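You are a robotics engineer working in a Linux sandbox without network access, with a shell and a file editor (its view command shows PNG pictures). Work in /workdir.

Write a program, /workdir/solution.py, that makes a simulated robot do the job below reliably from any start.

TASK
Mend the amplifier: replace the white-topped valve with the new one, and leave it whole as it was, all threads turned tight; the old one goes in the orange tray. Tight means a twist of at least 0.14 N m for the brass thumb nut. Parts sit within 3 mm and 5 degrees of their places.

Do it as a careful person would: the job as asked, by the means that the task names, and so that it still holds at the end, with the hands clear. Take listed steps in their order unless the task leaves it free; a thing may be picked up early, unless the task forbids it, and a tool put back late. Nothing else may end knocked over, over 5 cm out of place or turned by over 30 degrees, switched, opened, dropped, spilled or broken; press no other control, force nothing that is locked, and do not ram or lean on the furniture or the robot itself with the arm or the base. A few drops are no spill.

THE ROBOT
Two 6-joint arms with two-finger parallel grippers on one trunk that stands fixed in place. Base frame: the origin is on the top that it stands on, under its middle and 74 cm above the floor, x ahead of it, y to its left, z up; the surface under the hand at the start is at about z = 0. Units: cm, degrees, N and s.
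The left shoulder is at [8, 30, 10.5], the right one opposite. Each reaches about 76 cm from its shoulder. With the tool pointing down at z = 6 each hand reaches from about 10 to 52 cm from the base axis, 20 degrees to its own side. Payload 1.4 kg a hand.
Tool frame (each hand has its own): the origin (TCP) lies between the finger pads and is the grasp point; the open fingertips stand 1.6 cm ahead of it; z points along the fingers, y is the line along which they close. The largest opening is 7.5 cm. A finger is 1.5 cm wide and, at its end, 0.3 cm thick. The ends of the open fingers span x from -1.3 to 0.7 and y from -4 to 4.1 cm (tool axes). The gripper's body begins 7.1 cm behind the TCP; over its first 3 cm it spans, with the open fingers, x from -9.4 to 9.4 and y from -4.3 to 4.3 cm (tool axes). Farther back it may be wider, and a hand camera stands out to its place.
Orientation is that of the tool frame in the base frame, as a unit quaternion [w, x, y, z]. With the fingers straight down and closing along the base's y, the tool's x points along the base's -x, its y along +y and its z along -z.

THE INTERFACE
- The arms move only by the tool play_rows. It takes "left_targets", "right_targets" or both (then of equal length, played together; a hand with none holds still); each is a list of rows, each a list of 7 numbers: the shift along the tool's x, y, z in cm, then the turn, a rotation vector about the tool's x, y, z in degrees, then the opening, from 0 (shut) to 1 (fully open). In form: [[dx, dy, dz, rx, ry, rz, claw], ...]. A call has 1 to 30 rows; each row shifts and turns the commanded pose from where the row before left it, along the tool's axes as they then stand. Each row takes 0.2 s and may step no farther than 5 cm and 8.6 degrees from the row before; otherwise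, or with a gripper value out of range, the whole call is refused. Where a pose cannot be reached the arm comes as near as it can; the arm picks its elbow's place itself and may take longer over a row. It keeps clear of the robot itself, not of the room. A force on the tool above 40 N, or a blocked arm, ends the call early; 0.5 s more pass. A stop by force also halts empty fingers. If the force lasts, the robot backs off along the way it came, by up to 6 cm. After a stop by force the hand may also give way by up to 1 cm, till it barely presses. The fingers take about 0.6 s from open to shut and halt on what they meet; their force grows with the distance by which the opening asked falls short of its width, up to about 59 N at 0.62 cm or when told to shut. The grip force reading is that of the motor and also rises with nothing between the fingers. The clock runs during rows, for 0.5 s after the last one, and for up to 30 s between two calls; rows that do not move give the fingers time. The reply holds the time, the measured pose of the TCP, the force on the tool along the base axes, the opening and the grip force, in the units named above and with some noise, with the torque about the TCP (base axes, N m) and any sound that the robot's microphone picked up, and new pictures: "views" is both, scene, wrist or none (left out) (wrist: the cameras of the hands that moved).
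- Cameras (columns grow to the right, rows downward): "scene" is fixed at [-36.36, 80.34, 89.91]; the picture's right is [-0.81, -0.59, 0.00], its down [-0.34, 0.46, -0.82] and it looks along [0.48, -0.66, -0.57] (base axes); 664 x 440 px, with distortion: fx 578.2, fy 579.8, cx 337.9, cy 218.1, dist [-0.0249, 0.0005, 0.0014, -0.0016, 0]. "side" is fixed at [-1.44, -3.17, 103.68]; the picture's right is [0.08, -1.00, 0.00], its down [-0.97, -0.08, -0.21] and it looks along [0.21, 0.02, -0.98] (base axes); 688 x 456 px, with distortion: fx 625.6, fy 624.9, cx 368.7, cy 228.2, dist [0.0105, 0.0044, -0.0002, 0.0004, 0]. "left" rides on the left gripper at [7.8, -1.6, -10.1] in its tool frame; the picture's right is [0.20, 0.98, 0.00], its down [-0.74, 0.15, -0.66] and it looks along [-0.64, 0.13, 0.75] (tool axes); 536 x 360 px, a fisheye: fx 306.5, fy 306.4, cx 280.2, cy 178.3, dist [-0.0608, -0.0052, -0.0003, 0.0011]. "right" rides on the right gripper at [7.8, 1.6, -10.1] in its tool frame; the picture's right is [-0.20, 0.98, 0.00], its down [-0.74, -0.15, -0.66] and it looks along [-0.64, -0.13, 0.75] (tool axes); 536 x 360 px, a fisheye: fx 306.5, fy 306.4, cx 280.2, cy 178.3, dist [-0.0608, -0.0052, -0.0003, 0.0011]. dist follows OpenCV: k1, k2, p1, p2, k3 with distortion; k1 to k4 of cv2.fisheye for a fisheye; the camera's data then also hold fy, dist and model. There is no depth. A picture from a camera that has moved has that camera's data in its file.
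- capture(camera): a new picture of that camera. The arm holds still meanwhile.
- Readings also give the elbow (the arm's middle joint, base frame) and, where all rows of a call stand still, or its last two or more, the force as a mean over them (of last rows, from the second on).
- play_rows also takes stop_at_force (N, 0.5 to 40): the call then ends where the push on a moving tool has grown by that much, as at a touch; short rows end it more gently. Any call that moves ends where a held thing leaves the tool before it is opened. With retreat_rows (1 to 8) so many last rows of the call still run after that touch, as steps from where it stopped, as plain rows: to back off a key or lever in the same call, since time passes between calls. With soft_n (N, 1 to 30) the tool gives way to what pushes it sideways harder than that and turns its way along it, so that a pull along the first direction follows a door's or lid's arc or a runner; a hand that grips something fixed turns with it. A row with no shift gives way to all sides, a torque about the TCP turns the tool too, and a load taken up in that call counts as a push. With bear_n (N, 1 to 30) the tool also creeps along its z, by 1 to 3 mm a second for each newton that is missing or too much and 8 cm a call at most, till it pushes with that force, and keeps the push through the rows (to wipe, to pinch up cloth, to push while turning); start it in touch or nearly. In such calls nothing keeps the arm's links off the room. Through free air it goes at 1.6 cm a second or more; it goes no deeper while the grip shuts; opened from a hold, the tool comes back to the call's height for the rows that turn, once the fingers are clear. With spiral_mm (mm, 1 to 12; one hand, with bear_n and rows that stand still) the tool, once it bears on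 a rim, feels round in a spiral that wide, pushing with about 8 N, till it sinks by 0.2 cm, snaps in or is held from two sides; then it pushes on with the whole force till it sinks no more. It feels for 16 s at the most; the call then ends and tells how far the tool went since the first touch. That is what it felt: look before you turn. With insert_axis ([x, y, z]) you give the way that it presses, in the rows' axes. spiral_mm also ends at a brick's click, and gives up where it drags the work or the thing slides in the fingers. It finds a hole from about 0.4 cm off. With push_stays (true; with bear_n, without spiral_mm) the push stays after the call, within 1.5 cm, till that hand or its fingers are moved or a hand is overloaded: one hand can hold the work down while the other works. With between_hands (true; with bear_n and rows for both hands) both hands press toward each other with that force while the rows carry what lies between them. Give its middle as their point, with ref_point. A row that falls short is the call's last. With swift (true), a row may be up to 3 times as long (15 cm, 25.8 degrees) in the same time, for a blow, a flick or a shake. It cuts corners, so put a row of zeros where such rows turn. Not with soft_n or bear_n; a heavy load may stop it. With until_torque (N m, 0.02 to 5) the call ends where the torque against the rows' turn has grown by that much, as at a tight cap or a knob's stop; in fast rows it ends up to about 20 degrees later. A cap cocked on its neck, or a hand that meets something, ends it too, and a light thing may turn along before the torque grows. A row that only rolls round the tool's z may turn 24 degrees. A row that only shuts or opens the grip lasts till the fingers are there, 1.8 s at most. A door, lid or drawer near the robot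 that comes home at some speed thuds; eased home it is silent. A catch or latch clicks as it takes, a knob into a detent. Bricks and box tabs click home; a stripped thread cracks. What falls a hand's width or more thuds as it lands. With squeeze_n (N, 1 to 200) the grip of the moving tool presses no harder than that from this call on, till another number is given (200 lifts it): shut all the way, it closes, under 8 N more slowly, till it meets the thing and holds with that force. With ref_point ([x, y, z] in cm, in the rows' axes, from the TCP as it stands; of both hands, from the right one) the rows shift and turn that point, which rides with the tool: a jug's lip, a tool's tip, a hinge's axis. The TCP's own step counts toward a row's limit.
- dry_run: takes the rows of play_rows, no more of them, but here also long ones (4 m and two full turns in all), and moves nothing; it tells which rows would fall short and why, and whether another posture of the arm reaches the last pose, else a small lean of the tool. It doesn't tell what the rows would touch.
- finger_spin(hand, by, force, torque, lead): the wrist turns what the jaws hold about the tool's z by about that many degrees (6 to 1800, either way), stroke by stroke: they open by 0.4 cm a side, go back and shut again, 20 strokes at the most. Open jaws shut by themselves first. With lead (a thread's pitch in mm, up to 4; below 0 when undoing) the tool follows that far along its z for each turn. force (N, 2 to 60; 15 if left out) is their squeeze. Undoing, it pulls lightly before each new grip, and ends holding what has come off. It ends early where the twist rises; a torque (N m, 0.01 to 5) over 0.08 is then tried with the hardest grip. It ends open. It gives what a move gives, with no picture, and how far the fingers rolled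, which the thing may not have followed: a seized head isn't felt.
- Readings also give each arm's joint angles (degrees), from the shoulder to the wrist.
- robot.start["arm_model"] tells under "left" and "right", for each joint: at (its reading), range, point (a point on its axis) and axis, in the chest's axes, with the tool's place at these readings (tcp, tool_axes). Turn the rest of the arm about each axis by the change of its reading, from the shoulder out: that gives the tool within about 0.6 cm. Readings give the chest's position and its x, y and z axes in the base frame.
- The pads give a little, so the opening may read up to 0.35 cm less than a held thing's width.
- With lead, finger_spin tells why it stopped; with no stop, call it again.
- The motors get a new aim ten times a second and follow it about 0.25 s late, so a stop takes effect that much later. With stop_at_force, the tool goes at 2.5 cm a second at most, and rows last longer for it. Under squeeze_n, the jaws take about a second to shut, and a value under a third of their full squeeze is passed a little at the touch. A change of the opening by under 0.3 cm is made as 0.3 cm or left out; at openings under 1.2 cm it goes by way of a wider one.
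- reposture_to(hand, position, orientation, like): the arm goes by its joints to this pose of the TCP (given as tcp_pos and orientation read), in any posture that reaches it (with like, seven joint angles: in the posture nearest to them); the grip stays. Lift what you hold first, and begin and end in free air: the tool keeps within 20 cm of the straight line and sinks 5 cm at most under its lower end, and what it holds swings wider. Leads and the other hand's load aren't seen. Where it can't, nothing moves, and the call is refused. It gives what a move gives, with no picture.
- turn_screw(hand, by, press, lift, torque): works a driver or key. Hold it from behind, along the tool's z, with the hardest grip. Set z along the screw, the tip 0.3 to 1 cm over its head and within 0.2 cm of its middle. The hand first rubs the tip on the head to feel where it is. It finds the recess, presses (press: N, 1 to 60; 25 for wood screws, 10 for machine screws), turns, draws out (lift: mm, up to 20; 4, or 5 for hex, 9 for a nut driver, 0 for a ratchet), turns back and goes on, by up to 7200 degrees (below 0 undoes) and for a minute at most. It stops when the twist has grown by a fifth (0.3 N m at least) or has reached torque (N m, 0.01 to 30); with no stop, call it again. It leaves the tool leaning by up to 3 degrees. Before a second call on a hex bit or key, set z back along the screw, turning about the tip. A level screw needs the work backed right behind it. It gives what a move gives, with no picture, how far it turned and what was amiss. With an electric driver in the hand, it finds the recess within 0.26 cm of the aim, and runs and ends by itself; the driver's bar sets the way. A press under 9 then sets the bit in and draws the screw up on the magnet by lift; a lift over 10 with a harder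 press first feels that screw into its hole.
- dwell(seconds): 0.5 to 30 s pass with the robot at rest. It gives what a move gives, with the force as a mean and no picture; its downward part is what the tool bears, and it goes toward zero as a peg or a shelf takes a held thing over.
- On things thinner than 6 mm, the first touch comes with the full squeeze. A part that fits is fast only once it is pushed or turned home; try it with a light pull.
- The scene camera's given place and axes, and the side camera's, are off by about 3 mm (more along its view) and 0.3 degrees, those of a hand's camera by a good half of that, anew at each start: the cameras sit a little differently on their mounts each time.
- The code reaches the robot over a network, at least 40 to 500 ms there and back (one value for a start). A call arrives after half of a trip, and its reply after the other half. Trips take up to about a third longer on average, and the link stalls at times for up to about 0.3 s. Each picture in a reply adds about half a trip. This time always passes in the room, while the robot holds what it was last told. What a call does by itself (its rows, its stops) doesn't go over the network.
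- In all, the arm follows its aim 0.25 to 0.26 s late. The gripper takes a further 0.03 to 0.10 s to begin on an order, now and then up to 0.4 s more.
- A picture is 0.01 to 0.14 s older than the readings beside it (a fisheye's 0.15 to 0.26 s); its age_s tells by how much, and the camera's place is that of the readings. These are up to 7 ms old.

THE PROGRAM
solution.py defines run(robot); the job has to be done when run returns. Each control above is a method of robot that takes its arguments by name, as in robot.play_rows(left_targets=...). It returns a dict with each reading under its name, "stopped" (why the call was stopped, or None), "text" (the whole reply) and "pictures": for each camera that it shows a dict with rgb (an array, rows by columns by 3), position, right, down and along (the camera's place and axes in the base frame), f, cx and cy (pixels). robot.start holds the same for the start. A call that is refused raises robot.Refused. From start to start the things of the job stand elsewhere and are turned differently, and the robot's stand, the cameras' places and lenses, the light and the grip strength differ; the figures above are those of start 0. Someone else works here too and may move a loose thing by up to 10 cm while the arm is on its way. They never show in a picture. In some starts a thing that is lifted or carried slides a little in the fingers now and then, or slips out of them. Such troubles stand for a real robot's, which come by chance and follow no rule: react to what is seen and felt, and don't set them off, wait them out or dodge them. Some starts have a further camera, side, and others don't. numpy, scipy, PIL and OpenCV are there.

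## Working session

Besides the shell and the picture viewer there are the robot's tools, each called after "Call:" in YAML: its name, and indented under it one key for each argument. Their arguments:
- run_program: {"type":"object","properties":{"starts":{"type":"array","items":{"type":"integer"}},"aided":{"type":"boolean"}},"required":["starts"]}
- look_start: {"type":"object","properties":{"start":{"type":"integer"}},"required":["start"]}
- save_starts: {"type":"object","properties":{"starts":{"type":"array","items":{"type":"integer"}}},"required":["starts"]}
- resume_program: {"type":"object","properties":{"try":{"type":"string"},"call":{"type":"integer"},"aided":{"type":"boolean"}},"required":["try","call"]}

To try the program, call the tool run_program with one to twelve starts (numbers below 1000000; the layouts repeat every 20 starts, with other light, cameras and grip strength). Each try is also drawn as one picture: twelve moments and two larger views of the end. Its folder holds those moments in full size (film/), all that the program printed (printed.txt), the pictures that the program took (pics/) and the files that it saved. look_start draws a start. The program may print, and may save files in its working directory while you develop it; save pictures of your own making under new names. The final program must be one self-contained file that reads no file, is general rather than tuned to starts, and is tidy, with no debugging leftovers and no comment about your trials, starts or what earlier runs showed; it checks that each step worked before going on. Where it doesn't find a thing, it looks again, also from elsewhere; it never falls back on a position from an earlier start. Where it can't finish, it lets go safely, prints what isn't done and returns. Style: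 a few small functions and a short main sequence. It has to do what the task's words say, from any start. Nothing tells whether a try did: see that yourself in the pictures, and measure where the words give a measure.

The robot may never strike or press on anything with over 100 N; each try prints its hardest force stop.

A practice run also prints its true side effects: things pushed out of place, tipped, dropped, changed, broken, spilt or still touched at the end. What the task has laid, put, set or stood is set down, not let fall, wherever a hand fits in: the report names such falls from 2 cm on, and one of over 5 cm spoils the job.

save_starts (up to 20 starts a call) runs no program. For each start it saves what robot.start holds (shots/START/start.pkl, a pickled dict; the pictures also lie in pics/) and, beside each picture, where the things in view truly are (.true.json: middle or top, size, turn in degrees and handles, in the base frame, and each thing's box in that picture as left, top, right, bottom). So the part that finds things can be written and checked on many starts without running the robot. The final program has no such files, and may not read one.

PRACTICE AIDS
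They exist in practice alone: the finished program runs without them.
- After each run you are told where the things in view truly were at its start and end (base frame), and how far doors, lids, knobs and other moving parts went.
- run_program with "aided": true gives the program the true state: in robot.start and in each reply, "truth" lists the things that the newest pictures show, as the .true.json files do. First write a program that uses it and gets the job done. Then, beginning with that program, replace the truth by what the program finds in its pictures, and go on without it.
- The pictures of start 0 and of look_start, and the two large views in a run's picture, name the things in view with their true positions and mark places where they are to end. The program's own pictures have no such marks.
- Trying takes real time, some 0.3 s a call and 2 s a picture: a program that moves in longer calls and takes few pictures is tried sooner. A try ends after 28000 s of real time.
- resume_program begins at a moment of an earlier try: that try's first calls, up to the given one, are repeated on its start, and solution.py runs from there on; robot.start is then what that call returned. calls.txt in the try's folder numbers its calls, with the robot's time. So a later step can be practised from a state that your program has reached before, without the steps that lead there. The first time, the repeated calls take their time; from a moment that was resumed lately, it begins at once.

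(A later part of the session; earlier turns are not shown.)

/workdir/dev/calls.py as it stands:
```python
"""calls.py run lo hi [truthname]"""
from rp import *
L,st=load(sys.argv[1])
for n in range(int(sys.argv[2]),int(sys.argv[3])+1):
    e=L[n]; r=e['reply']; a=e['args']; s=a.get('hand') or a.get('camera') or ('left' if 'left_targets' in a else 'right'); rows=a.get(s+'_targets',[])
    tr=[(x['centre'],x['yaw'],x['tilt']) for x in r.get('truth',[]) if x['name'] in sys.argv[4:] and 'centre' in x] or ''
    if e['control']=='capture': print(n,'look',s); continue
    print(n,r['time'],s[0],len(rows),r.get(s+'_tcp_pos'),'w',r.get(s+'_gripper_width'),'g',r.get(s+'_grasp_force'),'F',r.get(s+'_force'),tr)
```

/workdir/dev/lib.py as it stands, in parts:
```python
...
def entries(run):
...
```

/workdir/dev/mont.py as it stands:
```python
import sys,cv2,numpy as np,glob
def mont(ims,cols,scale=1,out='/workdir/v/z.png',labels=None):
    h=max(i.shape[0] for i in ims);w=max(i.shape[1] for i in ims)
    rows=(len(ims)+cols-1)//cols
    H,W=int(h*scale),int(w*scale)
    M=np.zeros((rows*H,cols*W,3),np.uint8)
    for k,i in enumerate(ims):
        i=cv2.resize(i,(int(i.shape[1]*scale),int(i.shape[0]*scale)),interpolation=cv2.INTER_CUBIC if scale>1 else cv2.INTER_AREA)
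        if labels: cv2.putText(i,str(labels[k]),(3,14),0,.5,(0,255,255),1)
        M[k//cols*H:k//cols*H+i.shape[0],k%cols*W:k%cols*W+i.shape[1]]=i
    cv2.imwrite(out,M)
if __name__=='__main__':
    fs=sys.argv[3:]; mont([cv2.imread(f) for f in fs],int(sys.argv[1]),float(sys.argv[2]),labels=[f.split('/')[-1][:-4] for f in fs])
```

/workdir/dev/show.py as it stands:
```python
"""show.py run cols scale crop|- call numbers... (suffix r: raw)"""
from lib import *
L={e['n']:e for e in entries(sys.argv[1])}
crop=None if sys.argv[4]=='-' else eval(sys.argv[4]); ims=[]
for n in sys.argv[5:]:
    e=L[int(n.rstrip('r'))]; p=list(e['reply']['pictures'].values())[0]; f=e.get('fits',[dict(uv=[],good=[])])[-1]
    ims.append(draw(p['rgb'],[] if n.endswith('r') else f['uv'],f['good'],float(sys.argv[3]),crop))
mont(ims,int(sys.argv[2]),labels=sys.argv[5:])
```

Call:
run_program:
  starts: [5,12,38,6,29,35,30,23,22,21,43,47]
  aided: true

```text
start 5: the program ran to its end; ended at 1394 s after 800 calls; force stops 0; side effects: none; picture: runs/025_start5/film.png
truly, at the start (base frame, cm): valve amplifier middle [26.0, -6.0, 8.0], turned -84.0 degrees; valve guard middle [22.8, -6.3, 14.1], turned -84.0 degrees; valve middle [22.3, -1.3, 8.8], turned -84.0 degrees; valve middle [41.1, -15.7, 1.5], turned -179.0 degrees; valve middle [23.3, -11.3, 8.8], turned -84.0 degrees; brass thumb nut middle [21.9, 3.4, 15.5], turned -84.0 degrees; brass thumb nut middle [23.8, -15.9, 15.5], turned -84.0 degrees; white-topped valve middle [22.8, -6.3, 8.8], turned -84.0 degrees; orange tray top [42.7, 10.0, 0.4], turned -90.0 degrees; microphone grille middle [42.7, 27.0, 2.4], turned -90.0 degrees; blue microphone sleeve middle [42.7, 35.0, 3.3], turned -90.0 degrees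; valve holder middle [41.7, -32.0, 1.7], turned 90.0 degrees; yellow foam liner middle [34.7, 35.0, 1.5], turned -90.0 degrees; orange rubber damper middle [34.7, 28.0, 0.4], turned -90.0 degrees; microphone capsule middle [27.7, 28.0, 1.1], turned -90.0 degrees; stand stem middle [27.7, 35.0, 2.4], turned -90.0 degrees
truly, at the end (base frame, cm): valve amplifier middle [26.0, -6.0, 8.0], turned -84.0 degrees; valve guard middle [22.8, -6.3, 14.1], turned -84.0 degrees; valve middle [22.3, -1.3, 8.8], turned -84.0 degrees; valve middle [22.8, -6.3, 8.8], turned -84.0 degrees; valve middle [23.3, -11.3, 8.8], turned -84.0 degrees; brass thumb nut middle [21.9, 3.4, 15.5], turned 82.0 degrees; brass thumb nut middle [23.8, -15.9, 15.5], turned -53.0 degrees; white-topped valve middle [44.0, 11.2, 1.9], turned -113.0 degrees; orange tray top [42.8, 10.0, 0.4], turned -90.0 degrees; microphone capsule middle [27.7, 28.0, 1.1], turned -90.0 degrees; valve amplifier volume knob middle [19.2, -15.5, 2.7], turned to 0.0 degrees (shut -135.0, open 135.0); microphone grille middle [42.7, 27.0, 2.4], turned -90.0 degrees; orange rubber damper middle [34.7, 28.0, 0.4], turned -90.0 degrees; yellow foam liner middle [34.7, 35.0, 1.5], turned -90.0 degrees; stand stem middle [27.7, 35.0, 2.4], turned -90.0 degrees; valve holder middle [41.7, -32.0, 1.7], turned 90.0 degrees
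truly, parts that move: valve amplifier volume knob turns from -135 (shut) to 135 (open) degrees: 0 at the start, 0 to 0 on the way, 0 at the end
test: no side
The new valve is in, the guard is on, both nuts are tight and the old valve lies in the tray.

start 12: the program ran to its end; ended at 2294 s after 1281 calls; force stops 0; side effects: none; picture: runs/025_start12/film.png
truly, at the start (base frame, cm): valve amplifier middle [22.6, 8.1, 8.0], turned -67.0 degrees; valve guard middle [19.6, 6.9, 14.1], turned -67.0 degrees; valve middle [17.7, 11.4, 8.8], turned -67.0 degrees; valve middle [44.9, -11.5, 1.5], turned 148.0 degrees; valve middle [21.6, 2.3, 8.8], turned -67.0 degrees; brass thumb nut middle [15.8, 15.8, 15.5], turned -67.0 degrees; brass thumb nut middle [23.5, -2.1, 15.5], turned -67.0 degrees; white-topped valve middle [19.6, 6.9, 8.8], turned -67.0 degrees; orange tray top [32.7, 30.0, 0.4], turned -90.0 degrees; orange tray middle [32.7, 30.0, 1.4], turned -90.0 degrees; amplifier leaflet middle [51.8, 17.6, 13.3], turned -88.0 degrees; microphone grille middle [32.7, 47.0, 2.4], turned -90.0 degrees; valve holder middle [31.7, -12.0, 1.7], turned 90.0 degrees; orange rubber damper middle [24.7, 48.0, 0.4], turned -90.0 degrees; blue microphone sleeve middle [32.7, 55.0, 3.3], turned -90.0 degrees; microphone capsule middle [17.7, 48.0, 1.1], turned -90.0 degrees
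truly, at the end (base frame, cm): valve amplifier middle [22.5, 8.1, 8.0], turned -67.0 degrees; valve guard middle [19.5, 6.9, 14.1], turned -67.0 degrees; valve middle [17.6, 11.5, 8.8], turned -67.0 degrees; valve middle [19.5, 6.9, 8.8], turned -67.0 degrees; valve middle [21.5, 2.3, 8.8], turned -67.0 degrees; brass thumb nut middle [15.7, 15.8, 15.5], turned -64.0 degrees; brass thumb nut middle [23.3, -2.0, 15.5], turned 70.0 degrees; white-topped valve middle [32.6, 30.4, 1.9], turned -69.0 degrees; orange tray top [32.7, 30.0, 0.4], turned -90.0 degrees; valve holder middle [31.7, -12.0, 1.7], turned 90.0 degrees; amplifier leaflet middle [51.8, 17.6, 13.3], turned -88.0 degrees; orange tray middle [32.7, 30.0, 1.4], turned -90.0 degrees; valve amplifier volume knob middle [18.8, -3.0, 2.7], turned to 0.0 degrees (shut -135.0, open 135.0); microphone grille middle [32.7, 47.0, 2.4], turned -90.0 degrees; orange rubber damper middle [24.7, 48.0, 0.4], turned -90.0 degrees; microphone capsule middle [17.7, 48.0, 1.1], turned -90.0 degrees
truly, parts that move: valve amplifier volume knob turns from -135 (shut) to 135 (open) degrees: 0 at the start, 0 to 0 on the way, 0 at the end
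test: no side
The new valve is in, the guard is on, both nuts are tight and the old valve lies in the tray.

start 38: the program ran to its end; ended at 1162 s after 454 calls; force stops 1, the hardest at 72 N; side effects: none; picture: runs/025_start38/film.png
truly, at the start (base frame, cm): valve amplifier middle [26.6, 0.5, 8.0], turned -63.0 degrees; valve guard middle [23.8, -1.0, 14.1], turned -63.0 degrees; valve middle [21.5, 3.5, 8.8], turned -63.0 degrees; valve middle [44.7, -1.7, 1.5], turned -40.0 degrees; valve middle [26.1, -5.4, 8.8], turned -63.0 degrees; brass thumb nut middle [19.4, 7.7, 15.5], turned -63.0 degrees; brass thumb nut middle [28.2, -9.6, 15.5], turned -63.0 degrees; white-topped valve middle [23.8, -1.0, 8.8], turned -63.0 degrees; orange tray top [42.7, 20.0, 0.4], turned -90.0 degrees; microphone grille middle [42.7, 37.0, 2.4], turned -90.0 degrees; valve holder middle [41.7, -22.0, 1.7], turned 90.0 degrees; orange tray middle [42.7, 20.0, 1.4], turned -90.0 degrees; orange rubber damper middle [34.7, 38.0, 0.4], turned -90.0 degrees; blue microphone sleeve middle [42.7, 45.0, 3.3], turned -90.0 degrees; microphone capsule middle [27.7, 38.0, 1.1], turned -90.0 degrees; yellow foam liner middle [34.7, 45.0, 1.5], turned -90.0 degrees
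truly, at the end (base frame, cm): valve amplifier middle [26.6, 0.5, 8.0], turned -63.0 degrees; valve guard middle [33.0, 30.7, 0.7], turned -4.0 degrees; valve middle [21.5, 3.5, 8.8], turned -63.0 degrees; valve middle [44.7, -1.7, 1.5], turned -40.0 degrees; valve middle [26.1, -5.4, 8.8], turned -63.0 degrees; brass thumb nut middle [27.1, 25.9, 0.8], turned -9.0 degrees; brass thumb nut middle [27.8, -24.4, 0.8], turned -92.0 degrees; white-topped valve middle [23.9, -0.9, 8.8], turned -63.0 degrees; orange tray top [42.7, 20.0, 0.4], turned -90.0 degrees; valve holder middle [41.7, -22.0, 1.7], turned 90.0 degrees; valve amplifier volume knob middle [23.7, -10.9, 2.7], turned to 0.0 degrees (shut -135.0, open 135.0); orange tray middle [42.7, 20.0, 1.4], turned -90.0 degrees; microphone capsule middle [27.7, 38.0, 1.1], turned -90.0 degrees; microphone grille middle [42.8, 37.2, 2.4], turned -90.0 degrees; orange rubber damper middle [34.7, 38.0, 0.4], turned -90.0 degrees; stand stem middle [27.7, 45.0, 2.4], turned -90.0 degrees
truly, parts that move: valve amplifier volume knob turns from -135 (shut) to 135 (open) degrees: 0 at the start, 0 to 0 on the way, 0 at the end
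test: no side
#369 the valve is not where it was
#385 the valve is not where it was
#401 the valve is not where it was
#417 the valve is not where it was
#433 the valve is not where it was
#451 the valve is not where it was
The amplifier is not mended; stopped at put in tray: the valve is not where it was.

start 6: the program ran to its end; ended at 1623 s after 732 calls; force stops 0; side effects: none; picture: runs/025_start6/film.png
truly, at the start (base frame, cm): valve amplifier middle [17.9, 3.6, 8.0], turned -85.0 degrees; valve guard middle [14.8, 3.4, 14.1], turned -85.0 degrees; valve middle [14.4, 8.4, 8.8], turned -85.0 degrees; valve middle [31.2, 3.3, 1.5], turned 176.0 degrees; valve middle [15.2, -1.6, 8.8], turned -85.0 degrees; brass thumb nut middle [14.0, 13.1, 15.5], turned -85.0 degrees; brass thumb nut middle [15.5, -6.3, 15.5], turned -85.0 degrees; white-topped valve middle [14.8, 3.4, 8.8], turned -85.0 degrees; orange tray top [27.7, 25.0, 0.4], turned -90.0 degrees; orange tray middle [27.7, 25.0, 1.4], turned -90.0 degrees; microphone grille middle [27.7, 42.0, 2.4], turned -90.0 degrees; valve holder middle [26.7, -17.0, 1.7], turned 90.0 degrees; blue microphone sleeve middle [27.7, 50.0, 3.3], turned -90.0 degrees; orange rubber damper middle [19.7, 43.0, 0.4], turned -90.0 degrees; amplifier leaflet middle [47.8, -0.9, 13.3], turned -88.0 degrees; yellow foam liner middle [19.7, 50.0, 1.5], turned -90.0 degrees
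truly, at the end (base frame, cm): valve amplifier middle [17.9, 3.6, 8.0], turned -85.0 degrees; valve guard middle [14.7, 3.5, 14.1], turned -86.0 degrees; valve middle [14.4, 8.4, 8.8], turned -85.0 degrees; valve middle [14.8, 3.4, 8.8], turned -86.0 degrees; valve middle [15.2, -1.6, 8.8], turned -85.0 degrees; brass thumb nut middle [14.0, 13.1, 15.5], turned 102.0 degrees; brass thumb nut middle [15.5, -6.3, 15.5], turned 8.0 degrees; white-topped valve middle [27.7, 25.3, 1.9], turned -70.0 degrees; orange tray top [27.7, 25.0, 0.4], turned -90.0 degrees; orange tray middle [27.7, 25.0, 1.4], turned -90.0 degrees; valve holder middle [26.7, -17.0, 1.7], turned 90.0 degrees; microphone grille middle [27.5, 42.2, 2.4], turned -90.0 degrees; amplifier leaflet middle [47.8, -0.9, 13.3], turned -88.0 degrees; orange rubber damper middle [19.7, 43.0, 0.4], turned -90.0 degrees; blue microphone sleeve middle [27.7, 50.0, 3.3], turned -90.0 degrees; valve amplifier volume knob middle [10.9, -5.7, 2.7], turned to 0.0 degrees (shut -135.0, open 135.0)
truly, parts that move: valve amplifier volume knob turns from -135 (shut) to 135 (open) degrees: 0 at the start, 0 to 0 on the way, 0 at the end
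test: hand find
#404 the guard slipped out of the fingers
The new valve is in, the guard is on, both nuts are tight and the old valve lies in the tray.

start 29: the program ran to its end; ended at 1837 s after 970 calls; force stops 0; side effects: none; picture: runs/025_start29/film.png
truly, at the start (base frame, cm): valve amplifier middle [17.6, 6.2, 8.0], turned -76.0 degrees; valve guard middle [14.5, 5.5, 14.1], turned -76.0 degrees; valve middle [13.2, 10.3, 8.8], turned -76.0 degrees; valve middle [27.0, -11.9, 1.5], turned -112.0 degrees; valve middle [15.7, 0.6, 8.8], turned -76.0 degrees; brass thumb nut middle [12.0, 14.8, 15.5], turned -76.0 degrees; brass thumb nut middle [16.9, -3.9, 15.5], turned -76.0 degrees; white-topped valve middle [14.5, 5.4, 8.8], turned -76.0 degrees; orange tray top [27.7, 25.0, 0.4], turned -90.0 degrees; valve holder middle [26.7, -17.0, 1.7], turned 90.0 degrees; orange tray middle [27.7, 25.0, 1.4], turned -90.0 degrees; microphone grille middle [27.7, 42.0, 2.4], turned -90.0 degrees; blue microphone sleeve middle [27.7, 50.0, 3.3], turned -90.0 degrees; orange rubber damper middle [19.7, 43.0, 0.4], turned -90.0 degrees; amplifier leaflet middle [44.6, -4.3, 13.3], turned -90.0 degrees; yellow foam liner middle [19.7, 50.0, 1.5], turned -90.0 degrees
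truly, at the end (base frame, cm): valve amplifier middle [17.6, 6.3, 8.0], turned -76.0 degrees; valve guard middle [14.4, 5.5, 14.1], turned -76.0 degrees; valve middle [13.2, 10.3, 8.8], turned -76.0 degrees; valve middle [14.5, 5.5, 8.8], turned -76.0 degrees; valve middle [15.7, 0.6, 8.8], turned -76.0 degrees; brass thumb nut middle [12.0, 14.9, 15.5], turned 0.0 degrees; brass thumb nut middle [16.9, -3.9, 15.5], turned -163.0 degrees; white-topped valve middle [28.2, 25.7, 1.9], turned -69.0 degrees; orange tray top [27.7, 25.0, 0.4], turned -90.0 degrees; orange tray middle [27.7, 25.0, 1.4], turned -90.0 degrees; valve holder middle [26.7, -17.0, 1.7], turned 90.0 degrees; amplifier leaflet middle [44.6, -4.3, 13.3], turned -90.0 degrees; microphone grille middle [27.7, 42.0, 2.4], turned -90.0 degrees; orange rubber damper middle [19.7, 43.0, 0.4], turned -90.0 degrees; blue microphone sleeve middle [27.7, 50.0, 3.3], turned -90.0 degrees; valve amplifier volume knob middle [12.2, -4.2, 2.7], turned to 0.0 degrees (shut -135.0, open 135.0)
truly, parts that move: valve amplifier volume knob turns from -135 (shut) to 135 (open) degrees: 0 at the start, 0 to 0 on the way, 0 at the end
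test: hand find
The new valve is in, the guard is on, both nuts are tight and the old valve lies in the tray.

start 35: the program ran to its end; ended at 1378 s after 751 calls; force stops 0; side effects: none; picture: runs/025_start35/film.png
truly, at the start (base frame, cm): valve amplifier middle [19.6, 1.4, 8.0], turned -76.0 degrees; valve guard middle [16.5, 0.7, 14.1], turned -76.0 degrees; valve middle [15.4, 5.5, 8.8], turned -76.0 degrees; valve middle [21.2, -21.7, 1.5], turned 118.0 degrees; valve middle [17.7, -4.2, 8.8], turned -76.0 degrees; brass thumb nut middle [14.3, 10.1, 15.5], turned -76.0 degrees; brass thumb nut middle [18.8, -8.7, 15.5], turned -76.0 degrees; white-topped valve middle [16.5, 0.7, 8.8], turned -76.0 degrees; orange tray top [35.3, 8.8, 0.4], turned 175.0 degrees; microphone grille middle [32.7, 37.0, 2.4], turned -90.0 degrees; valve holder middle [31.7, -22.0, 1.7], turned 90.0 degrees; blue microphone sleeve middle [32.7, 45.0, 3.3], turned -90.0 degrees; orange rubber damper middle [24.7, 38.0, 0.4], turned -90.0 degrees; yellow foam liner middle [24.7, 45.0, 1.5], turned -90.0 degrees; orange tray middle [35.3, 8.8, 1.4], turned 175.0 degrees; microphone capsule middle [17.7, 38.0, 1.1], turned -90.0 degrees
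truly, at the end (base frame, cm): valve amplifier middle [19.6, 1.4, 8.0], turned -76.0 degrees; valve guard middle [16.4, 0.8, 14.1], turned -77.0 degrees; valve middle [15.4, 5.6, 8.8], turned -76.0 degrees; valve middle [16.5, 0.7, 8.8], turned -76.0 degrees; valve middle [17.7, -4.2, 8.8], turned -76.0 degrees; brass thumb nut middle [14.2, 10.1, 15.5], turned -59.0 degrees; brass thumb nut middle [18.8, -8.7, 15.5], turned -128.0 degrees; white-topped valve middle [34.8, 9.9, 1.9], turned -3.0 degrees; orange tray top [35.3, 8.8, 0.4], turned 175.0 degrees; valve holder middle [31.7, -22.0, 1.7], turned 90.0 degrees; microphone grille middle [32.7, 37.0, 2.4], turned -90.0 degrees; valve amplifier volume knob middle [14.2, -8.9, 2.7], turned to -0.0 degrees (shut -135.0, open 135.0); orange tray middle [35.3, 8.8, 1.4], turned 175.0 degrees; orange rubber damper middle [24.7, 38.0, 0.4], turned -90.0 degrees; amplifier leaflet middle [53.4, -4.3, 13.3], turned -90.0 degrees; blue microphone sleeve middle [32.7, 45.0, 3.3], turned -90.0 degrees
truly, parts that move: valve amplifier volume knob turns from -135 (shut) to 135 (open) degrees: 0 at the start, 0 to 0 on the way, -0 at the end
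test drop guard at call 301
flip [ 23.58 -34.52   8.11] 78.47057283712131
The new valve is in, the guard is on, both nuts are tight and the old valve lies in the tray.

start 30: the program ran to its end; ended at 1661 s after 897 calls; force stops 0; side effects: none; picture: runs/025_start30/film.png
truly, at the start (base frame, cm): valve amplifier middle [16.5, 2.9, 8.0], turned -95.0 degrees; valve guard middle [13.3, 3.2, 14.1], turned -95.0 degrees; valve middle [13.7, 8.2, 8.8], turned -95.0 degrees; valve middle [31.4, -2.6, 1.5], turned -69.0 degrees; valve middle [12.8, -1.8, 8.8], turned -95.0 degrees; brass thumb nut middle [14.1, 12.9, 15.5], turned -95.0 degrees; brass thumb nut middle [12.4, -6.4, 15.5], turned -95.0 degrees; white-topped valve middle [13.3, 3.2, 8.8], turned -95.0 degrees; orange tray top [27.7, 25.0, 0.4], turned -90.0 degrees; orange tray middle [27.7, 25.0, 1.4], turned -90.0 degrees; microphone grille middle [27.7, 42.0, 2.4], turned -90.0 degrees; orange rubber damper middle [19.7, 43.0, 0.4], turned -90.0 degrees; valve holder middle [26.7, -17.0, 1.7], turned 90.0 degrees; blue microphone sleeve middle [27.7, 50.0, 3.3], turned -90.0 degrees; microphone capsule middle [12.7, 43.0, 1.1], turned -90.0 degrees; yellow foam liner middle [19.7, 50.0, 1.5], turned -90.0 degrees
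truly, at the end (base frame, cm): valve amplifier middle [16.5, 2.9, 8.0], turned -95.0 degrees; valve guard middle [13.2, 3.3, 14.1], turned -95.0 degrees; valve middle [13.7, 8.2, 8.8], turned -95.0 degrees; valve middle [13.3, 3.2, 8.8], turned -94.0 degrees; valve middle [12.8, -1.8, 8.8], turned -95.0 degrees; brass thumb nut middle [14.1, 12.9, 15.5], turned 75.0 degrees; brass thumb nut middle [12.4, -6.4, 15.5], turned 80.0 degrees; white-topped valve middle [28.7, 26.3, 1.9], turned -68.0 degrees; orange tray top [27.7, 25.0, 0.4], turned -90.0 degrees; orange tray middle [27.7, 25.0, 1.4], turned -90.0 degrees; valve holder middle [26.7, -17.0, 1.7], turned 90.0 degrees; amplifier leaflet middle [47.6, 4.0, 13.3], turned -90.0 degrees; microphone grille middle [27.7, 42.0, 2.4], turned -90.0 degrees; orange rubber damper middle [19.7, 43.0, 0.4], turned -90.0 degrees; blue microphone sleeve middle [27.7, 50.0, 3.3], turned -90.0 degrees; microphone capsule middle [12.7, 43.0, 1.1], turned -90.0 degrees
truly, parts that move: valve amplifier volume knob turns from -135 (shut) to 135 (open) degrees: 0 at the start, 0 to 0 on the way, 0 at the end
test drop guard at call 256
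flip [ 41.49 -28.6    8.64] 77.2537377762524
#337 no way to bring the new valve to its place
#395 no way to bring the new valve to its place
#449 no way to bring the new valve to its place
The new valve is in, the guard is on, both nuts are tight and the old valve lies in the tray.

start 23: the program ran to its end; ended at 1731 s after 944 calls; force stops 0; side effects: none; picture: runs/025_start23/film.png
truly, at the start (base frame, cm): valve amplifier middle [16.2, 5.1, 8.0], turned -80.0 degrees; valve guard middle [13.1, 4.5, 14.1], turned -80.0 degrees; valve middle [12.2, 9.4, 8.8], turned -80.0 degrees; valve middle [23.8, -12.4, 1.5], turned -99.0 degrees; valve middle [14.0, -0.4, 8.8], turned -80.0 degrees; brass thumb nut middle [11.3, 14.0, 15.5], turned -80.0 degrees; brass thumb nut middle [14.8, -5.1, 15.5], turned -80.0 degrees; white-topped valve middle [13.1, 4.5, 8.8], turned -80.0 degrees; orange tray top [32.7, 20.0, 0.4], turned -90.0 degrees; microphone grille middle [32.7, 37.0, 2.4], turned -90.0 degrees; valve holder middle [31.7, -22.0, 1.7], turned 90.0 degrees; orange tray middle [32.7, 20.0, 1.4], turned -90.0 degrees; blue microphone sleeve middle [32.7, 45.0, 3.3], turned -90.0 degrees; orange rubber damper middle [24.7, 38.0, 0.4], turned -90.0 degrees; yellow foam liner middle [24.7, 45.0, 1.5], turned -90.0 degrees; microphone capsule middle [17.7, 38.0, 1.1], turned -90.0 degrees
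truly, at the end (base frame, cm): valve amplifier middle [16.2, 5.1, 8.0], turned -80.0 degrees; valve guard middle [13.1, 4.4, 14.1], turned -80.0 degrees; valve middle [12.2, 9.4, 8.8], turned -80.0 degrees; valve middle [13.1, 4.5, 8.8], turned -80.0 degrees; valve middle [14.0, -0.4, 8.8], turned -80.0 degrees; brass thumb nut middle [11.3, 14.0, 15.5], turned -105.0 degrees; brass thumb nut middle [14.8, -5.1, 15.5], turned -6.0 degrees; white-topped valve middle [33.8, 20.1, 1.9], turned 72.0 degrees; orange tray top [32.7, 20.0, 0.4], turned -90.0 degrees; valve holder middle [31.7, -22.0, 1.7], turned 90.0 degrees; orange tray middle [32.7, 20.0, 1.4], turned -90.0 degrees; microphone grille middle [32.7, 37.0, 2.4], turned -90.0 degrees; orange rubber damper middle [24.7, 38.0, 0.4], turned -90.0 degrees; blue microphone sleeve middle [32.7, 45.0, 3.3], turned -90.0 degrees; microphone capsule middle [17.7, 38.0, 1.1], turned -90.0 degrees; amplifier leaflet middle [51.5, -2.0, 13.3], turned -90.0 degrees
truly, parts that move: valve amplifier volume knob turns from -135 (shut) to 135 (open) degrees: 0 at the start, 0 to 0 on the way, -0 at the end
test drop guard at call 485
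flip [ 35.69 -33.14  13.94] 100.33835015422297
#487 the left arm was stopped on its way
The new valve is in, the guard is on, both nuts are tight and the old valve lies in the tray.

start 22: the program ran to its end; ended at 2137 s after 1512 calls; force stops 0; side effects: none; picture: runs/025_start22/film.png
truly, at the start (base frame, cm): valve amplifier middle [17.2, -5.6, 8.0], turned -83.0 degrees; valve guard middle [14.1, -6.0, 14.1], turned -83.0 degrees; valve middle [13.4, -1.1, 8.8], turned -83.0 degrees; valve middle [36.3, -20.0, 1.5], turned -23.0 degrees; valve middle [14.7, -11.0, 8.8], turned -83.0 degrees; brass thumb nut middle [12.9, 3.6, 15.5], turned -83.0 degrees; brass thumb nut middle [15.2, -15.7, 15.5], turned -83.0 degrees; white-topped valve middle [14.1, -6.0, 8.8], turned -83.0 degrees; orange tray top [30.6, 15.8, 0.4], turned -148.0 degrees; microphone grille middle [32.7, 42.0, 2.4], turned -90.0 degrees; valve holder middle [31.7, -17.0, 1.7], turned 90.0 degrees; orange tray middle [30.6, 15.8, 1.4], turned -148.0 degrees; orange rubber damper middle [24.7, 43.0, 0.4], turned -90.0 degrees; blue microphone sleeve middle [32.7, 50.0, 3.3], turned -90.0 degrees; yellow foam liner middle [24.7, 50.0, 1.5], turned -90.0 degrees; amplifier leaflet middle [53.0, -3.8, 13.3], turned -90.0 degrees
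truly, at the end (base frame, cm): valve amplifier middle [17.2, -5.6, 8.0], turned -83.0 degrees; valve guard middle [14.0, -6.1, 14.1], turned -83.0 degrees; valve middle [13.4, -1.1, 8.8], turned -83.0 degrees; valve middle [14.0, -6.0, 8.8], turned -83.0 degrees; valve middle [14.6, -11.0, 8.8], turned -83.0 degrees; brass thumb nut middle [12.9, 3.6, 15.5], turned 14.0 degrees; brass thumb nut middle [15.2, -15.7, 15.5], turned -160.0 degrees; white-topped valve middle [30.5, 17.1, 1.9], turned -171.0 degrees; orange tray top [30.6, 15.8, 0.4], turned -148.0 degrees; valve holder middle [31.7, -17.0, 1.7], turned 90.0 degrees; orange tray middle [30.6, 15.8, 1.4], turned -148.0 degrees; microphone grille middle [32.7, 42.0, 2.4], turned -90.0 degrees; valve amplifier volume knob middle [10.6, -15.3, 2.7], turned to -0.0 degrees (shut -135.0, open 135.0); amplifier leaflet middle [53.0, -3.8, 13.3], turned -90.0 degrees; orange rubber damper middle [24.7, 43.0, 0.4], turned -90.0 degrees; microphone capsule middle [17.7, 43.0, 1.1], turned -90.0 degrees
truly, parts that move: valve amplifier volume knob turns from -135 (shut) to 135 (open) degrees: 0 at the start, 0 to 0 on the way, -0 at the end
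test drop guard at call 658
flip [39.89 26.9   9.84] 88.52512976529124
The new valve is in, the guard is on, both nuts are tight and the old valve lies in the tray.

start 21: the program ran to its end; ended at 1263 s after 462 calls; force stops 0; side effects: none; picture: runs/025_start21/film.png
truly, at the start (base frame, cm): valve amplifier middle [22.0, 4.4, 8.0], turned -64.0 degrees; valve guard middle [19.1, 3.0, 14.1], turned -64.0 degrees; valve middle [16.9, 7.4, 8.8], turned -64.0 degrees; valve middle [19.9, -16.8, 1.5], turned -17.0 degrees; valve middle [21.3, -1.5, 8.8], turned -64.0 degrees; brass thumb nut middle [14.8, 11.6, 15.5], turned -64.0 degrees; brass thumb nut middle [23.4, -5.7, 15.5], turned -64.0 degrees; white-topped valve middle [19.1, 3.0, 8.8], turned -64.0 degrees; orange tray top [37.7, 25.0, 0.4], turned -90.0 degrees; orange tray middle [37.7, 25.0, 1.4], turned -90.0 degrees; microphone grille middle [37.7, 42.0, 2.4], turned -90.0 degrees; valve holder middle [36.7, -17.0, 1.7], turned 90.0 degrees; orange rubber damper middle [29.7, 43.0, 0.4], turned -90.0 degrees; blue microphone sleeve middle [37.7, 50.0, 3.3], turned -90.0 degrees; amplifier leaflet middle [56.7, 12.5, 13.3], turned -93.0 degrees; microphone capsule middle [22.7, 43.0, 1.1], turned -90.0 degrees
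truly, at the end (base frame, cm): valve amplifier middle [22.0, 4.4, 8.0], turned -64.0 degrees; valve guard middle [19.1, 3.0, 14.1], turned -64.0 degrees; valve middle [16.9, 7.4, 8.8], turned -64.0 degrees; valve middle [21.3, -1.5, 8.8], turned -64.0 degrees; brass thumb nut middle [14.0, -38.4, 1.0], turned 125.0 degrees; brass thumb nut middle [23.4, -5.7, 15.5], turned -64.0 degrees; white-topped valve middle [19.1, 3.0, 8.8], turned -64.0 degrees; orange tray top [37.7, 25.0, 0.4], turned -90.0 degrees; valve holder middle [36.7, -17.0, 1.7], turned 90.0 degrees; orange tray middle [37.7, 25.0, 1.4], turned -90.0 degrees; valve amplifier volume knob middle [19.0, -6.9, 2.7], turned to -0.0 degrees (shut -135.0, open 135.0); microphone grille middle [37.7, 42.0, 2.4], turned -90.0 degrees; amplifier leaflet middle [56.7, 12.5, 13.3], turned -93.0 degrees; orange rubber damper middle [29.7, 43.0, 0.4], turned -90.0 degrees; microphone capsule middle [22.7, 43.0, 1.1], turned -90.0 degrees; blue microphone sleeve middle [37.7, 50.0, 3.3], turned -90.0 degrees
truly, parts that move: valve amplifier volume knob turns from -135 (shut) to 135 (open) degrees: 0 at the start, 0 to 0 on the way, -0 at the end
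test drop thumb_nut at call 174
flip [ 17.49 -28.03  13.58] 105.8630795481983
#178 the thumb nut slipped out of the fingers
#294 the thumb nut is nowhere to be seen
#348 no way to bring the thumb nut to its place
#367 the left arm was stopped on its way
#437 no way to bring the thumb nut to its place
#457 the right arm was stopped on its way
The amplifier is not mended; stopped at take off: the right arm was stopped on its way.

start 43: the program ran to its end; ended at 1484 s after 941 calls; force stops 0; side effects: none; picture: runs/025_start43/film.png
truly, at the start (base frame, cm): valve amplifier middle [16.2, 5.1, 8.0], turned -80.0 degrees; valve guard middle [13.1, 4.5, 14.1], turned -80.0 degrees; valve middle [12.2, 9.4, 8.8], turned -80.0 degrees; valve middle [23.8, -12.4, 1.5], turned -99.0 degrees; valve middle [14.0, -0.4, 8.8], turned -80.0 degrees; brass thumb nut middle [11.3, 14.0, 15.5], turned -80.0 degrees; brass thumb nut middle [14.8, -5.1, 15.5], turned -80.0 degrees; white-topped valve middle [13.1, 4.5, 8.8], turned -80.0 degrees; orange tray top [32.7, 20.0, 0.4], turned -90.0 degrees; microphone grille middle [32.7, 37.0, 2.4], turned -90.0 degrees; valve holder middle [31.7, -22.0, 1.7], turned 90.0 degrees; orange tray middle [32.7, 20.0, 1.4], turned -90.0 degrees; blue microphone sleeve middle [32.7, 45.0, 3.3], turned -90.0 degrees; orange rubber damper middle [24.7, 38.0, 0.4], turned -90.0 degrees; yellow foam liner middle [24.7, 45.0, 1.5], turned -90.0 degrees; microphone capsule middle [17.7, 38.0, 1.1], turned -90.0 degrees
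truly, at the end (base frame, cm): valve amplifier middle [16.2, 5.1, 8.0], turned -80.0 degrees; valve guard middle [13.1, 4.6, 14.1], turned -80.0 degrees; valve middle [12.2, 9.4, 8.8], turned -80.0 degrees; valve middle [13.1, 4.5, 8.8], turned -80.0 degrees; valve middle [14.0, -0.4, 8.8], turned -80.0 degrees; brass thumb nut middle [11.3, 14.0, 15.5], turned -176.0 degrees; brass thumb nut middle [14.8, -5.1, 15.5], turned 21.0 degrees; white-topped valve middle [33.8, 22.3, 1.9], turned 88.0 degrees; orange tray top [32.7, 20.0, 0.4], turned -90.0 degrees; valve holder middle [31.7, -22.0, 1.7], turned 90.0 degrees; orange tray middle [32.7, 20.0, 1.4], turned -90.0 degrees; microphone grille middle [32.7, 37.0, 2.4], turned -90.0 degrees; orange rubber damper middle [24.7, 38.0, 0.4], turned -90.0 degrees; blue microphone sleeve middle [32.7, 45.0, 3.3], turned -90.0 degrees; microphone capsule middle [17.7, 38.0, 1.1], turned -90.0 degrees; amplifier leaflet middle [51.5, -2.0, 13.3], turned -90.0 degrees
truly, parts that move: valve amplifier volume knob turns from -135 (shut) to 135 (open) degrees: 0 at the start, 0 to 0 on the way, 0 at the end
The new valve is in, the guard is on, both nuts are tight and the old valve lies in the tray.

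start 47: the program ran to its end; ended at 1547 s after 779 calls; force stops 0; side effects: none; picture: runs/025_start47/film.png
truly, at the start (base frame, cm): valve amplifier middle [26.0, -4.0, 8.0], turned -102.0 degrees; valve guard middle [22.9, -3.4, 14.1], turned -102.0 degrees; valve middle [23.9, 1.5, 8.8], turned -102.0 degrees; valve middle [41.7, -9.7, 1.5], turned -157.0 degrees; valve middle [21.9, -8.3, 8.8], turned -102.0 degrees; brass thumb nut middle [24.8, 6.1, 15.5], turned -102.0 degrees; brass thumb nut middle [20.9, -12.9, 15.5], turned -102.0 degrees; white-topped valve middle [22.9, -3.4, 8.8], turned -102.0 degrees; orange tray top [42.7, 10.0, 0.4], turned -90.0 degrees; microphone grille middle [42.7, 27.0, 2.4], turned -90.0 degrees; blue microphone sleeve middle [42.7, 35.0, 3.3], turned -90.0 degrees; valve holder middle [41.7, -32.0, 1.7], turned 90.0 degrees; orange rubber damper middle [34.7, 28.0, 0.4], turned -90.0 degrees; yellow foam liner middle [34.7, 35.0, 1.5], turned -90.0 degrees; microphone capsule middle [27.7, 28.0, 1.1], turned -90.0 degrees; stand stem middle [27.7, 35.0, 2.4], turned -90.0 degrees
truly, at the end (base frame, cm): valve amplifier middle [26.0, -4.0, 8.0], turned -102.0 degrees; valve guard middle [22.8, -3.3, 14.1], turned -102.0 degrees; valve middle [23.9, 1.5, 8.8], turned -102.0 degrees; valve middle [22.9, -3.4, 8.8], turned -102.0 degrees; valve middle [21.9, -8.3, 8.8], turned -102.0 degrees; brass thumb nut middle [24.8, 6.1, 15.5], turned 57.0 degrees; brass thumb nut middle [20.9, -12.9, 15.5], turned 21.0 degrees; white-topped valve middle [44.2, 11.0, 1.9], turned -117.0 degrees; orange tray top [42.8, 10.0, 0.4], turned -90.0 degrees; microphone capsule middle [27.7, 28.0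, 1.1], turned -90.0 degrees; microphone grille middle [42.7, 27.0, 2.4], turned -90.0 degrees; orange rubber damper middle [34.7, 28.0, 0.4], turned -90.0 degrees; yellow foam liner middle [34.7, 35.0, 1.5], turned -90.0 degrees; stand stem middle [27.7, 35.0, 2.4], turned -90.0 degrees; blue microphone sleeve middle [42.7, 35.0, 3.3], turned -90.0 degrees; valve holder middle [41.7, -32.0, 1.7], turned 90.0 degrees
truly, parts that move: valve amplifier volume knob turns from -135 (shut) to 135 (open) degrees: 0 at the start, 0 to 0 on the way, 0 at the end
#413 the guard is not where it was
The new valve is in, the guard is on, both nuts are tight and the old valve lies in the tray.
```

```bash
cd /workdir
grep -n "play_rows\|MISHAP" runs/025_start38/log.txt | cut -c1-230 | head -5; sed -n '/===== pick_out/,$p' runs/025_start38/log.txt | grep -v "viewpoint" | cut -c1-150 | sed 's/  */ /g' | head -44
```

```text
163:  #285 play_rows 648.0 ['stopped in row 1 (left hand): the force on the tool passed its limit at 72 N (the readings are from after the stop); the commanded pose is now the measured one']
224:MISHAP the valve is not where it was [('put_in_tray', 1732), ('bring', 1464), ('pick', 1409), ('reach', 1375), ('confirm', 1035)]
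243:MISHAP the valve is not where it was [('put_in_tray', 1732), ('bring', 1464), ('pick', 1409), ('reach', 1372), ('confirm', 1035)]
262:MISHAP the valve is not where it was [('put_in_tray', 1732), ('bring', 1464), ('pick', 1409), ('reach', 1372), ('confirm', 1035)]
282:MISHAP the valve is not where it was [('put_in_tray', 1732), ('bring', 1464), ('pick', 1409), ('reach', 1372), ('confirm', 1035)]
===== pick_out_old_valve 0 t 914.1 call 348
 #352 look ri ampli 0.76/386 valve 0.76/34 valve 0.76/34 valve 0.85/33
tops [np.float32(1.2775751), np.float32(1.632308), np.float32(1.2368916)]
===== put_in_tray 0 t 934.6 call 352
direct valve -3.21 left [ 0. -0.37 8.25] tilt 10 [47.6 18.55 1.11] lean 56
 #356 look le ampli 0.77/274 valve 0.81/77 valve 0.86/65 valve 0.87/62
 #369 look le ampli 0.74/274 valve 0.72/82 valve 0.33/70 valve 0.89/45
 #369 look le ampli 0.73/274 valve 0.67/82 valve 0.89/45
 #369 look le ampli 0.74/274 valve 0.82/82 valve 0.33/70 valve 0.87/46
 #369 look le ampli 0.73/274 valve 0.79/82 valve 0.89/45
MISHAP the valve is not where it was [('put_in_tray', 1732), ('bring', 1464), ('pick', 1409), ('reach', 1375), ('confirm', 1035)]
===== put_in_tray 1 t 961.0 call 369
candidates amplifier [(0.33, 23.5, 11.0, 270), (0.32, 20.5, 9.5, 210), (0.31, 59.5, 36.0, 340), (0.3, 57.5, 41.5, 260)]
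recognise amplifier [0.81 0.82 0.83 0.26] [23.87 -0.75 -0. ] lean 0
 #374 look sc ampli 0.88/109
 #375 look sc ampli 0.91/109 valve 0.66/29 valve 1.00/3 valve 0.00/0
 #377 look le ampli 0.00/0 valve 0.00/0 valve 0.00/0 valve 0.00/0
candidates tray [(0.52, 40.5, 19.0, 180), (0.52, 40.5, 19.5, 0), (0.51, 42.5, 20.5, 270), (0.49, 42.5, 20.5, 90)]
recognise tray [0.32 0.89 0.89] [42.76 20.14 0. ] lean 0
 #379 look le tray 0.98/104
 #382 look ri ampli 0.80/433 valve 0.74/53 valve 0.74/68 valve 0.80/54
direct valve -3.21 left [ 0. -0.37 8.25] tilt 10 [47.59 18.38 1.11] lean 56
 #385 look le ampli 0.77/287 valve 0.74/39 valve 0.32/57 valve 0.92/37
 #385 look le ampli 0.77/287 valve 0.74/39 valve 0.92/36
 #385 look le ampli 0.76/287 valve 0.77/39 valve 0.32/57 valve 0.92/37
 #385 look le ampli 0.77/287 valve 0.74/39 valve 0.92/37
MISHAP the valve is not where it was [('put_in_tray', 1732), ('bring', 1464), ('pick', 1409), ('reach', 1372), ('confirm', 1035)]
===== put_in_tray 2 t 1000.0 call 385
candidates amplifier [(0.33, 23.5, 11.0, 270), (0.33, 25.5, 11.0, 210), (0.32, 20.5, 9.5, 210), (0.31, 59.5, 36.0, 340)]
recognise amplifier [0.83 0.83 0.84 0.27] [23.84 -0.79 -0. ] lean 0
 #390 look sc ampli 0.91/111
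 #391 look sc ampli 0.89/111 valve 0.69/29 valve 1.00/3 valve 0.00/0
 #393 look le ampli 0.00/0 valve 0.00/0 valve 0.00/0 valve 0.00/0
candidates tray [(0.51, 40.5, 20.0, 350), (0.51, 40.5, 21.0, 180), (0.49, 42.5, 20.0, 270), (0.47, 46.0, 19.5, 350)]
recognise tray [0.33 0.12 0.82] [42.76 20.46 0. ] lean 0
 #395 look le tray 0.72/110
 #398 look ri ampli 0.86/424 valve 0.76/59 valve 0.74/73 valve 0.80/49
direct valve -3.21 left [ 0. -0.37 8.25] tilt 10 [47.44 18.71 1.11] lean 56
 #401 look le ampli 0.79/287 valve 0.86/43 valve 0.28/54 valve 0.81/36
 #401 look le ampli 0.79/288 valve 0.81/43 valve 0.86/36
 #401 look le ampli 0.79/287 valve 0.86/43 valve 0.28/54 valve 0.89/36
 #401 look le ampli 0.78/287 valve 0.84/43 valve 0.86/36
MISHAP the valve is not where it was [('put_in_tray', 1732), ('bring', 1464), ('pick', 1409), ('reach', 1372), ('confirm', 1035)]
===== put_in_tray 3 t 1038.7 call 401
```

```bash
cd /workdir/dev; sed -n 150,170p ../runs/025_start38/log.txt | grep -v viewpoint | cut -c1-150 | sed 's/  */ /g;s/valve 0.00\/0//g'; python3 calls.py 025_start38 276 287 "valve guard" "microphone grille" | cut -c1-190; python3 show.py 025_start38 3 1 - 356 369 385 385r $(python3 - <<'E'
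from lib import *
print(*[e['n'] for e in entries('025_start38') if 270<e['n']<292 and e['control']=='capture'][1:3])
E
)
```

```text
 #258 look ri ampli 0.35/20 guard 0.00/0    nut 0.83/46
 #258 look ri guard 0.00/0    nut 0.83/46
 #258 look ri ampli 0.30/20 guard 0.00/0    nut 0.83/46
 #258 look ri guard 0.00/0    nut 0.83/46
recognise thumb nut [0.82] [ 27.66 -24.33 0.01] lean 0
 #263 look ri nut 0.80/51
===== take_off 0 t 605.9 call 263
direct guard 11.12 left [-0.45 -0. 0.36] tilt 15 [31.46 35.24 1.4 ] lean 0
 #267 look le ampli 0.85/151 guard 0.97/464   
 #270 look le ampli 0.85/105 guard 0.96/620   
 #275 look le ampli 0.96/76    guard 0.93/636
direct guard 12.81 left [-0.41 0. 0.21] tilt 15 [31.46 35.24 1.4 ] lean 0
 #277 look le ampli 0.00/0    guard 0.94/641
 #285 play_rows 648.0 ['stopped in row 1 (left hand): the force on the tool passed its limit at 72 N (the readings are from after the stop); the comm
recognise guard [0.25] [31.64 37.87 1.4 ] lean 0
 #288 look sc ampli 0.85/112 valve 0.58/12  
 #291 look ri ampli 0.75/194 valve 0.70/30 valve 0.73/30 valve 0.90/21
candidates guard [(0.61, 54.5, 46.0, 270), (0.56, 55.0, 45.5, 90), (0.56, 59.0, 37.5, 0), (0.54, 51.5, 37.5, 0)]
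recognise guard [ 0.28 0.55 -0.84 -0.76 -0.75 0.22 -0.48 -0.77 0.6 -0.48 0.51 -0.44 0.5 0.47] [55.33 47.54 1.51] lean 163
276 632.1 l 22 [32.06, 35.55, 5.64] w 5.16 g 53.4 F [0.2, -1.6, 7.4] [([32.4, 35.6, 4.8], -12.0, 4), ([42.7, 37.0, 2.4], -90.0, 0)]
277 look left
278 634.8 l 7 [32.61, 35.63, 4.17] w 5.16 g 52.9 F [-5.0, 1.3, 15.8] [([33.0, 35.7, 3.5], -12.0, 14), ([42.7, 37.0, 2.4], -90.0, 0)]
279 636.5 l 5 [32.56, 35.55, 4.14] w 5.16 g 52.8 F [-3.4, 1.9, 20.4] [([33.0, 35.7, 3.5], -12.0, 14), ([42.7, 37.0, 2.4], -90.0, 0)]
280 638.3 l 5 [32.55, 35.52, 4.08] w 5.16 g 53.3 F [-2.5, 1.8, 20.9] [([33.0, 35.7, 3.5], -12.0, 14), ([42.7, 37.0, 2.4], -90.0, 0)]
281 640.0 l 5 [32.56, 35.51, 4.13] w 5.16 g 53.4 F [-2.2, 1.2, 21.5] [([33.0, 35.7, 3.5], -12.0, 14), ([42.7, 37.0, 2.4], -90.0, 0)]
282 641.8 l 5 [32.52, 35.51, 3.94] w 5.16 g 52.9 F [-2.0, -0.1, 21.6] [([33.0, 35.7, 3.5], -12.0, 14), ([42.7, 37.0, 2.4], -90.0, 0)]
283 643.5 l 5 [32.58, 35.47, 4.12] w 5.16 g 52.5 F [-3.1, 3.5, 19.8] [([33.0, 35.7, 3.5], -12.0, 14), ([42.7, 37.0, 2.4], -90.0, 0)]
284 646.9 l 13 [32.51, 35.44, 3.86] w 5.16 g 52.7 F [-3.5, 2.7, 24.8] [([33.0, 35.7, 3.5], -12.0, 14), ([42.7, 37.0, 2.4], -90.0, 0)]
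285 648.0 l 1 [31.34, 35.02, 2.02] w 6.56 g 0.0 F [-0.6, -1.0, 1.4] [([33.1, 33.4, 2.7], -3.0, 111), ([42.8, 37.2, 2.4], -90.0, 0)]
286 650.0 l 6 [31.54, 34.97, 5.79] w 6.56 g 0.0 F [-1.5, 1.2, -4.9] [([33.1, 33.4, 2.7], -4.0, 109), ([42.8, 37.2, 2.4], -90.0, 0)]
287 look left
```

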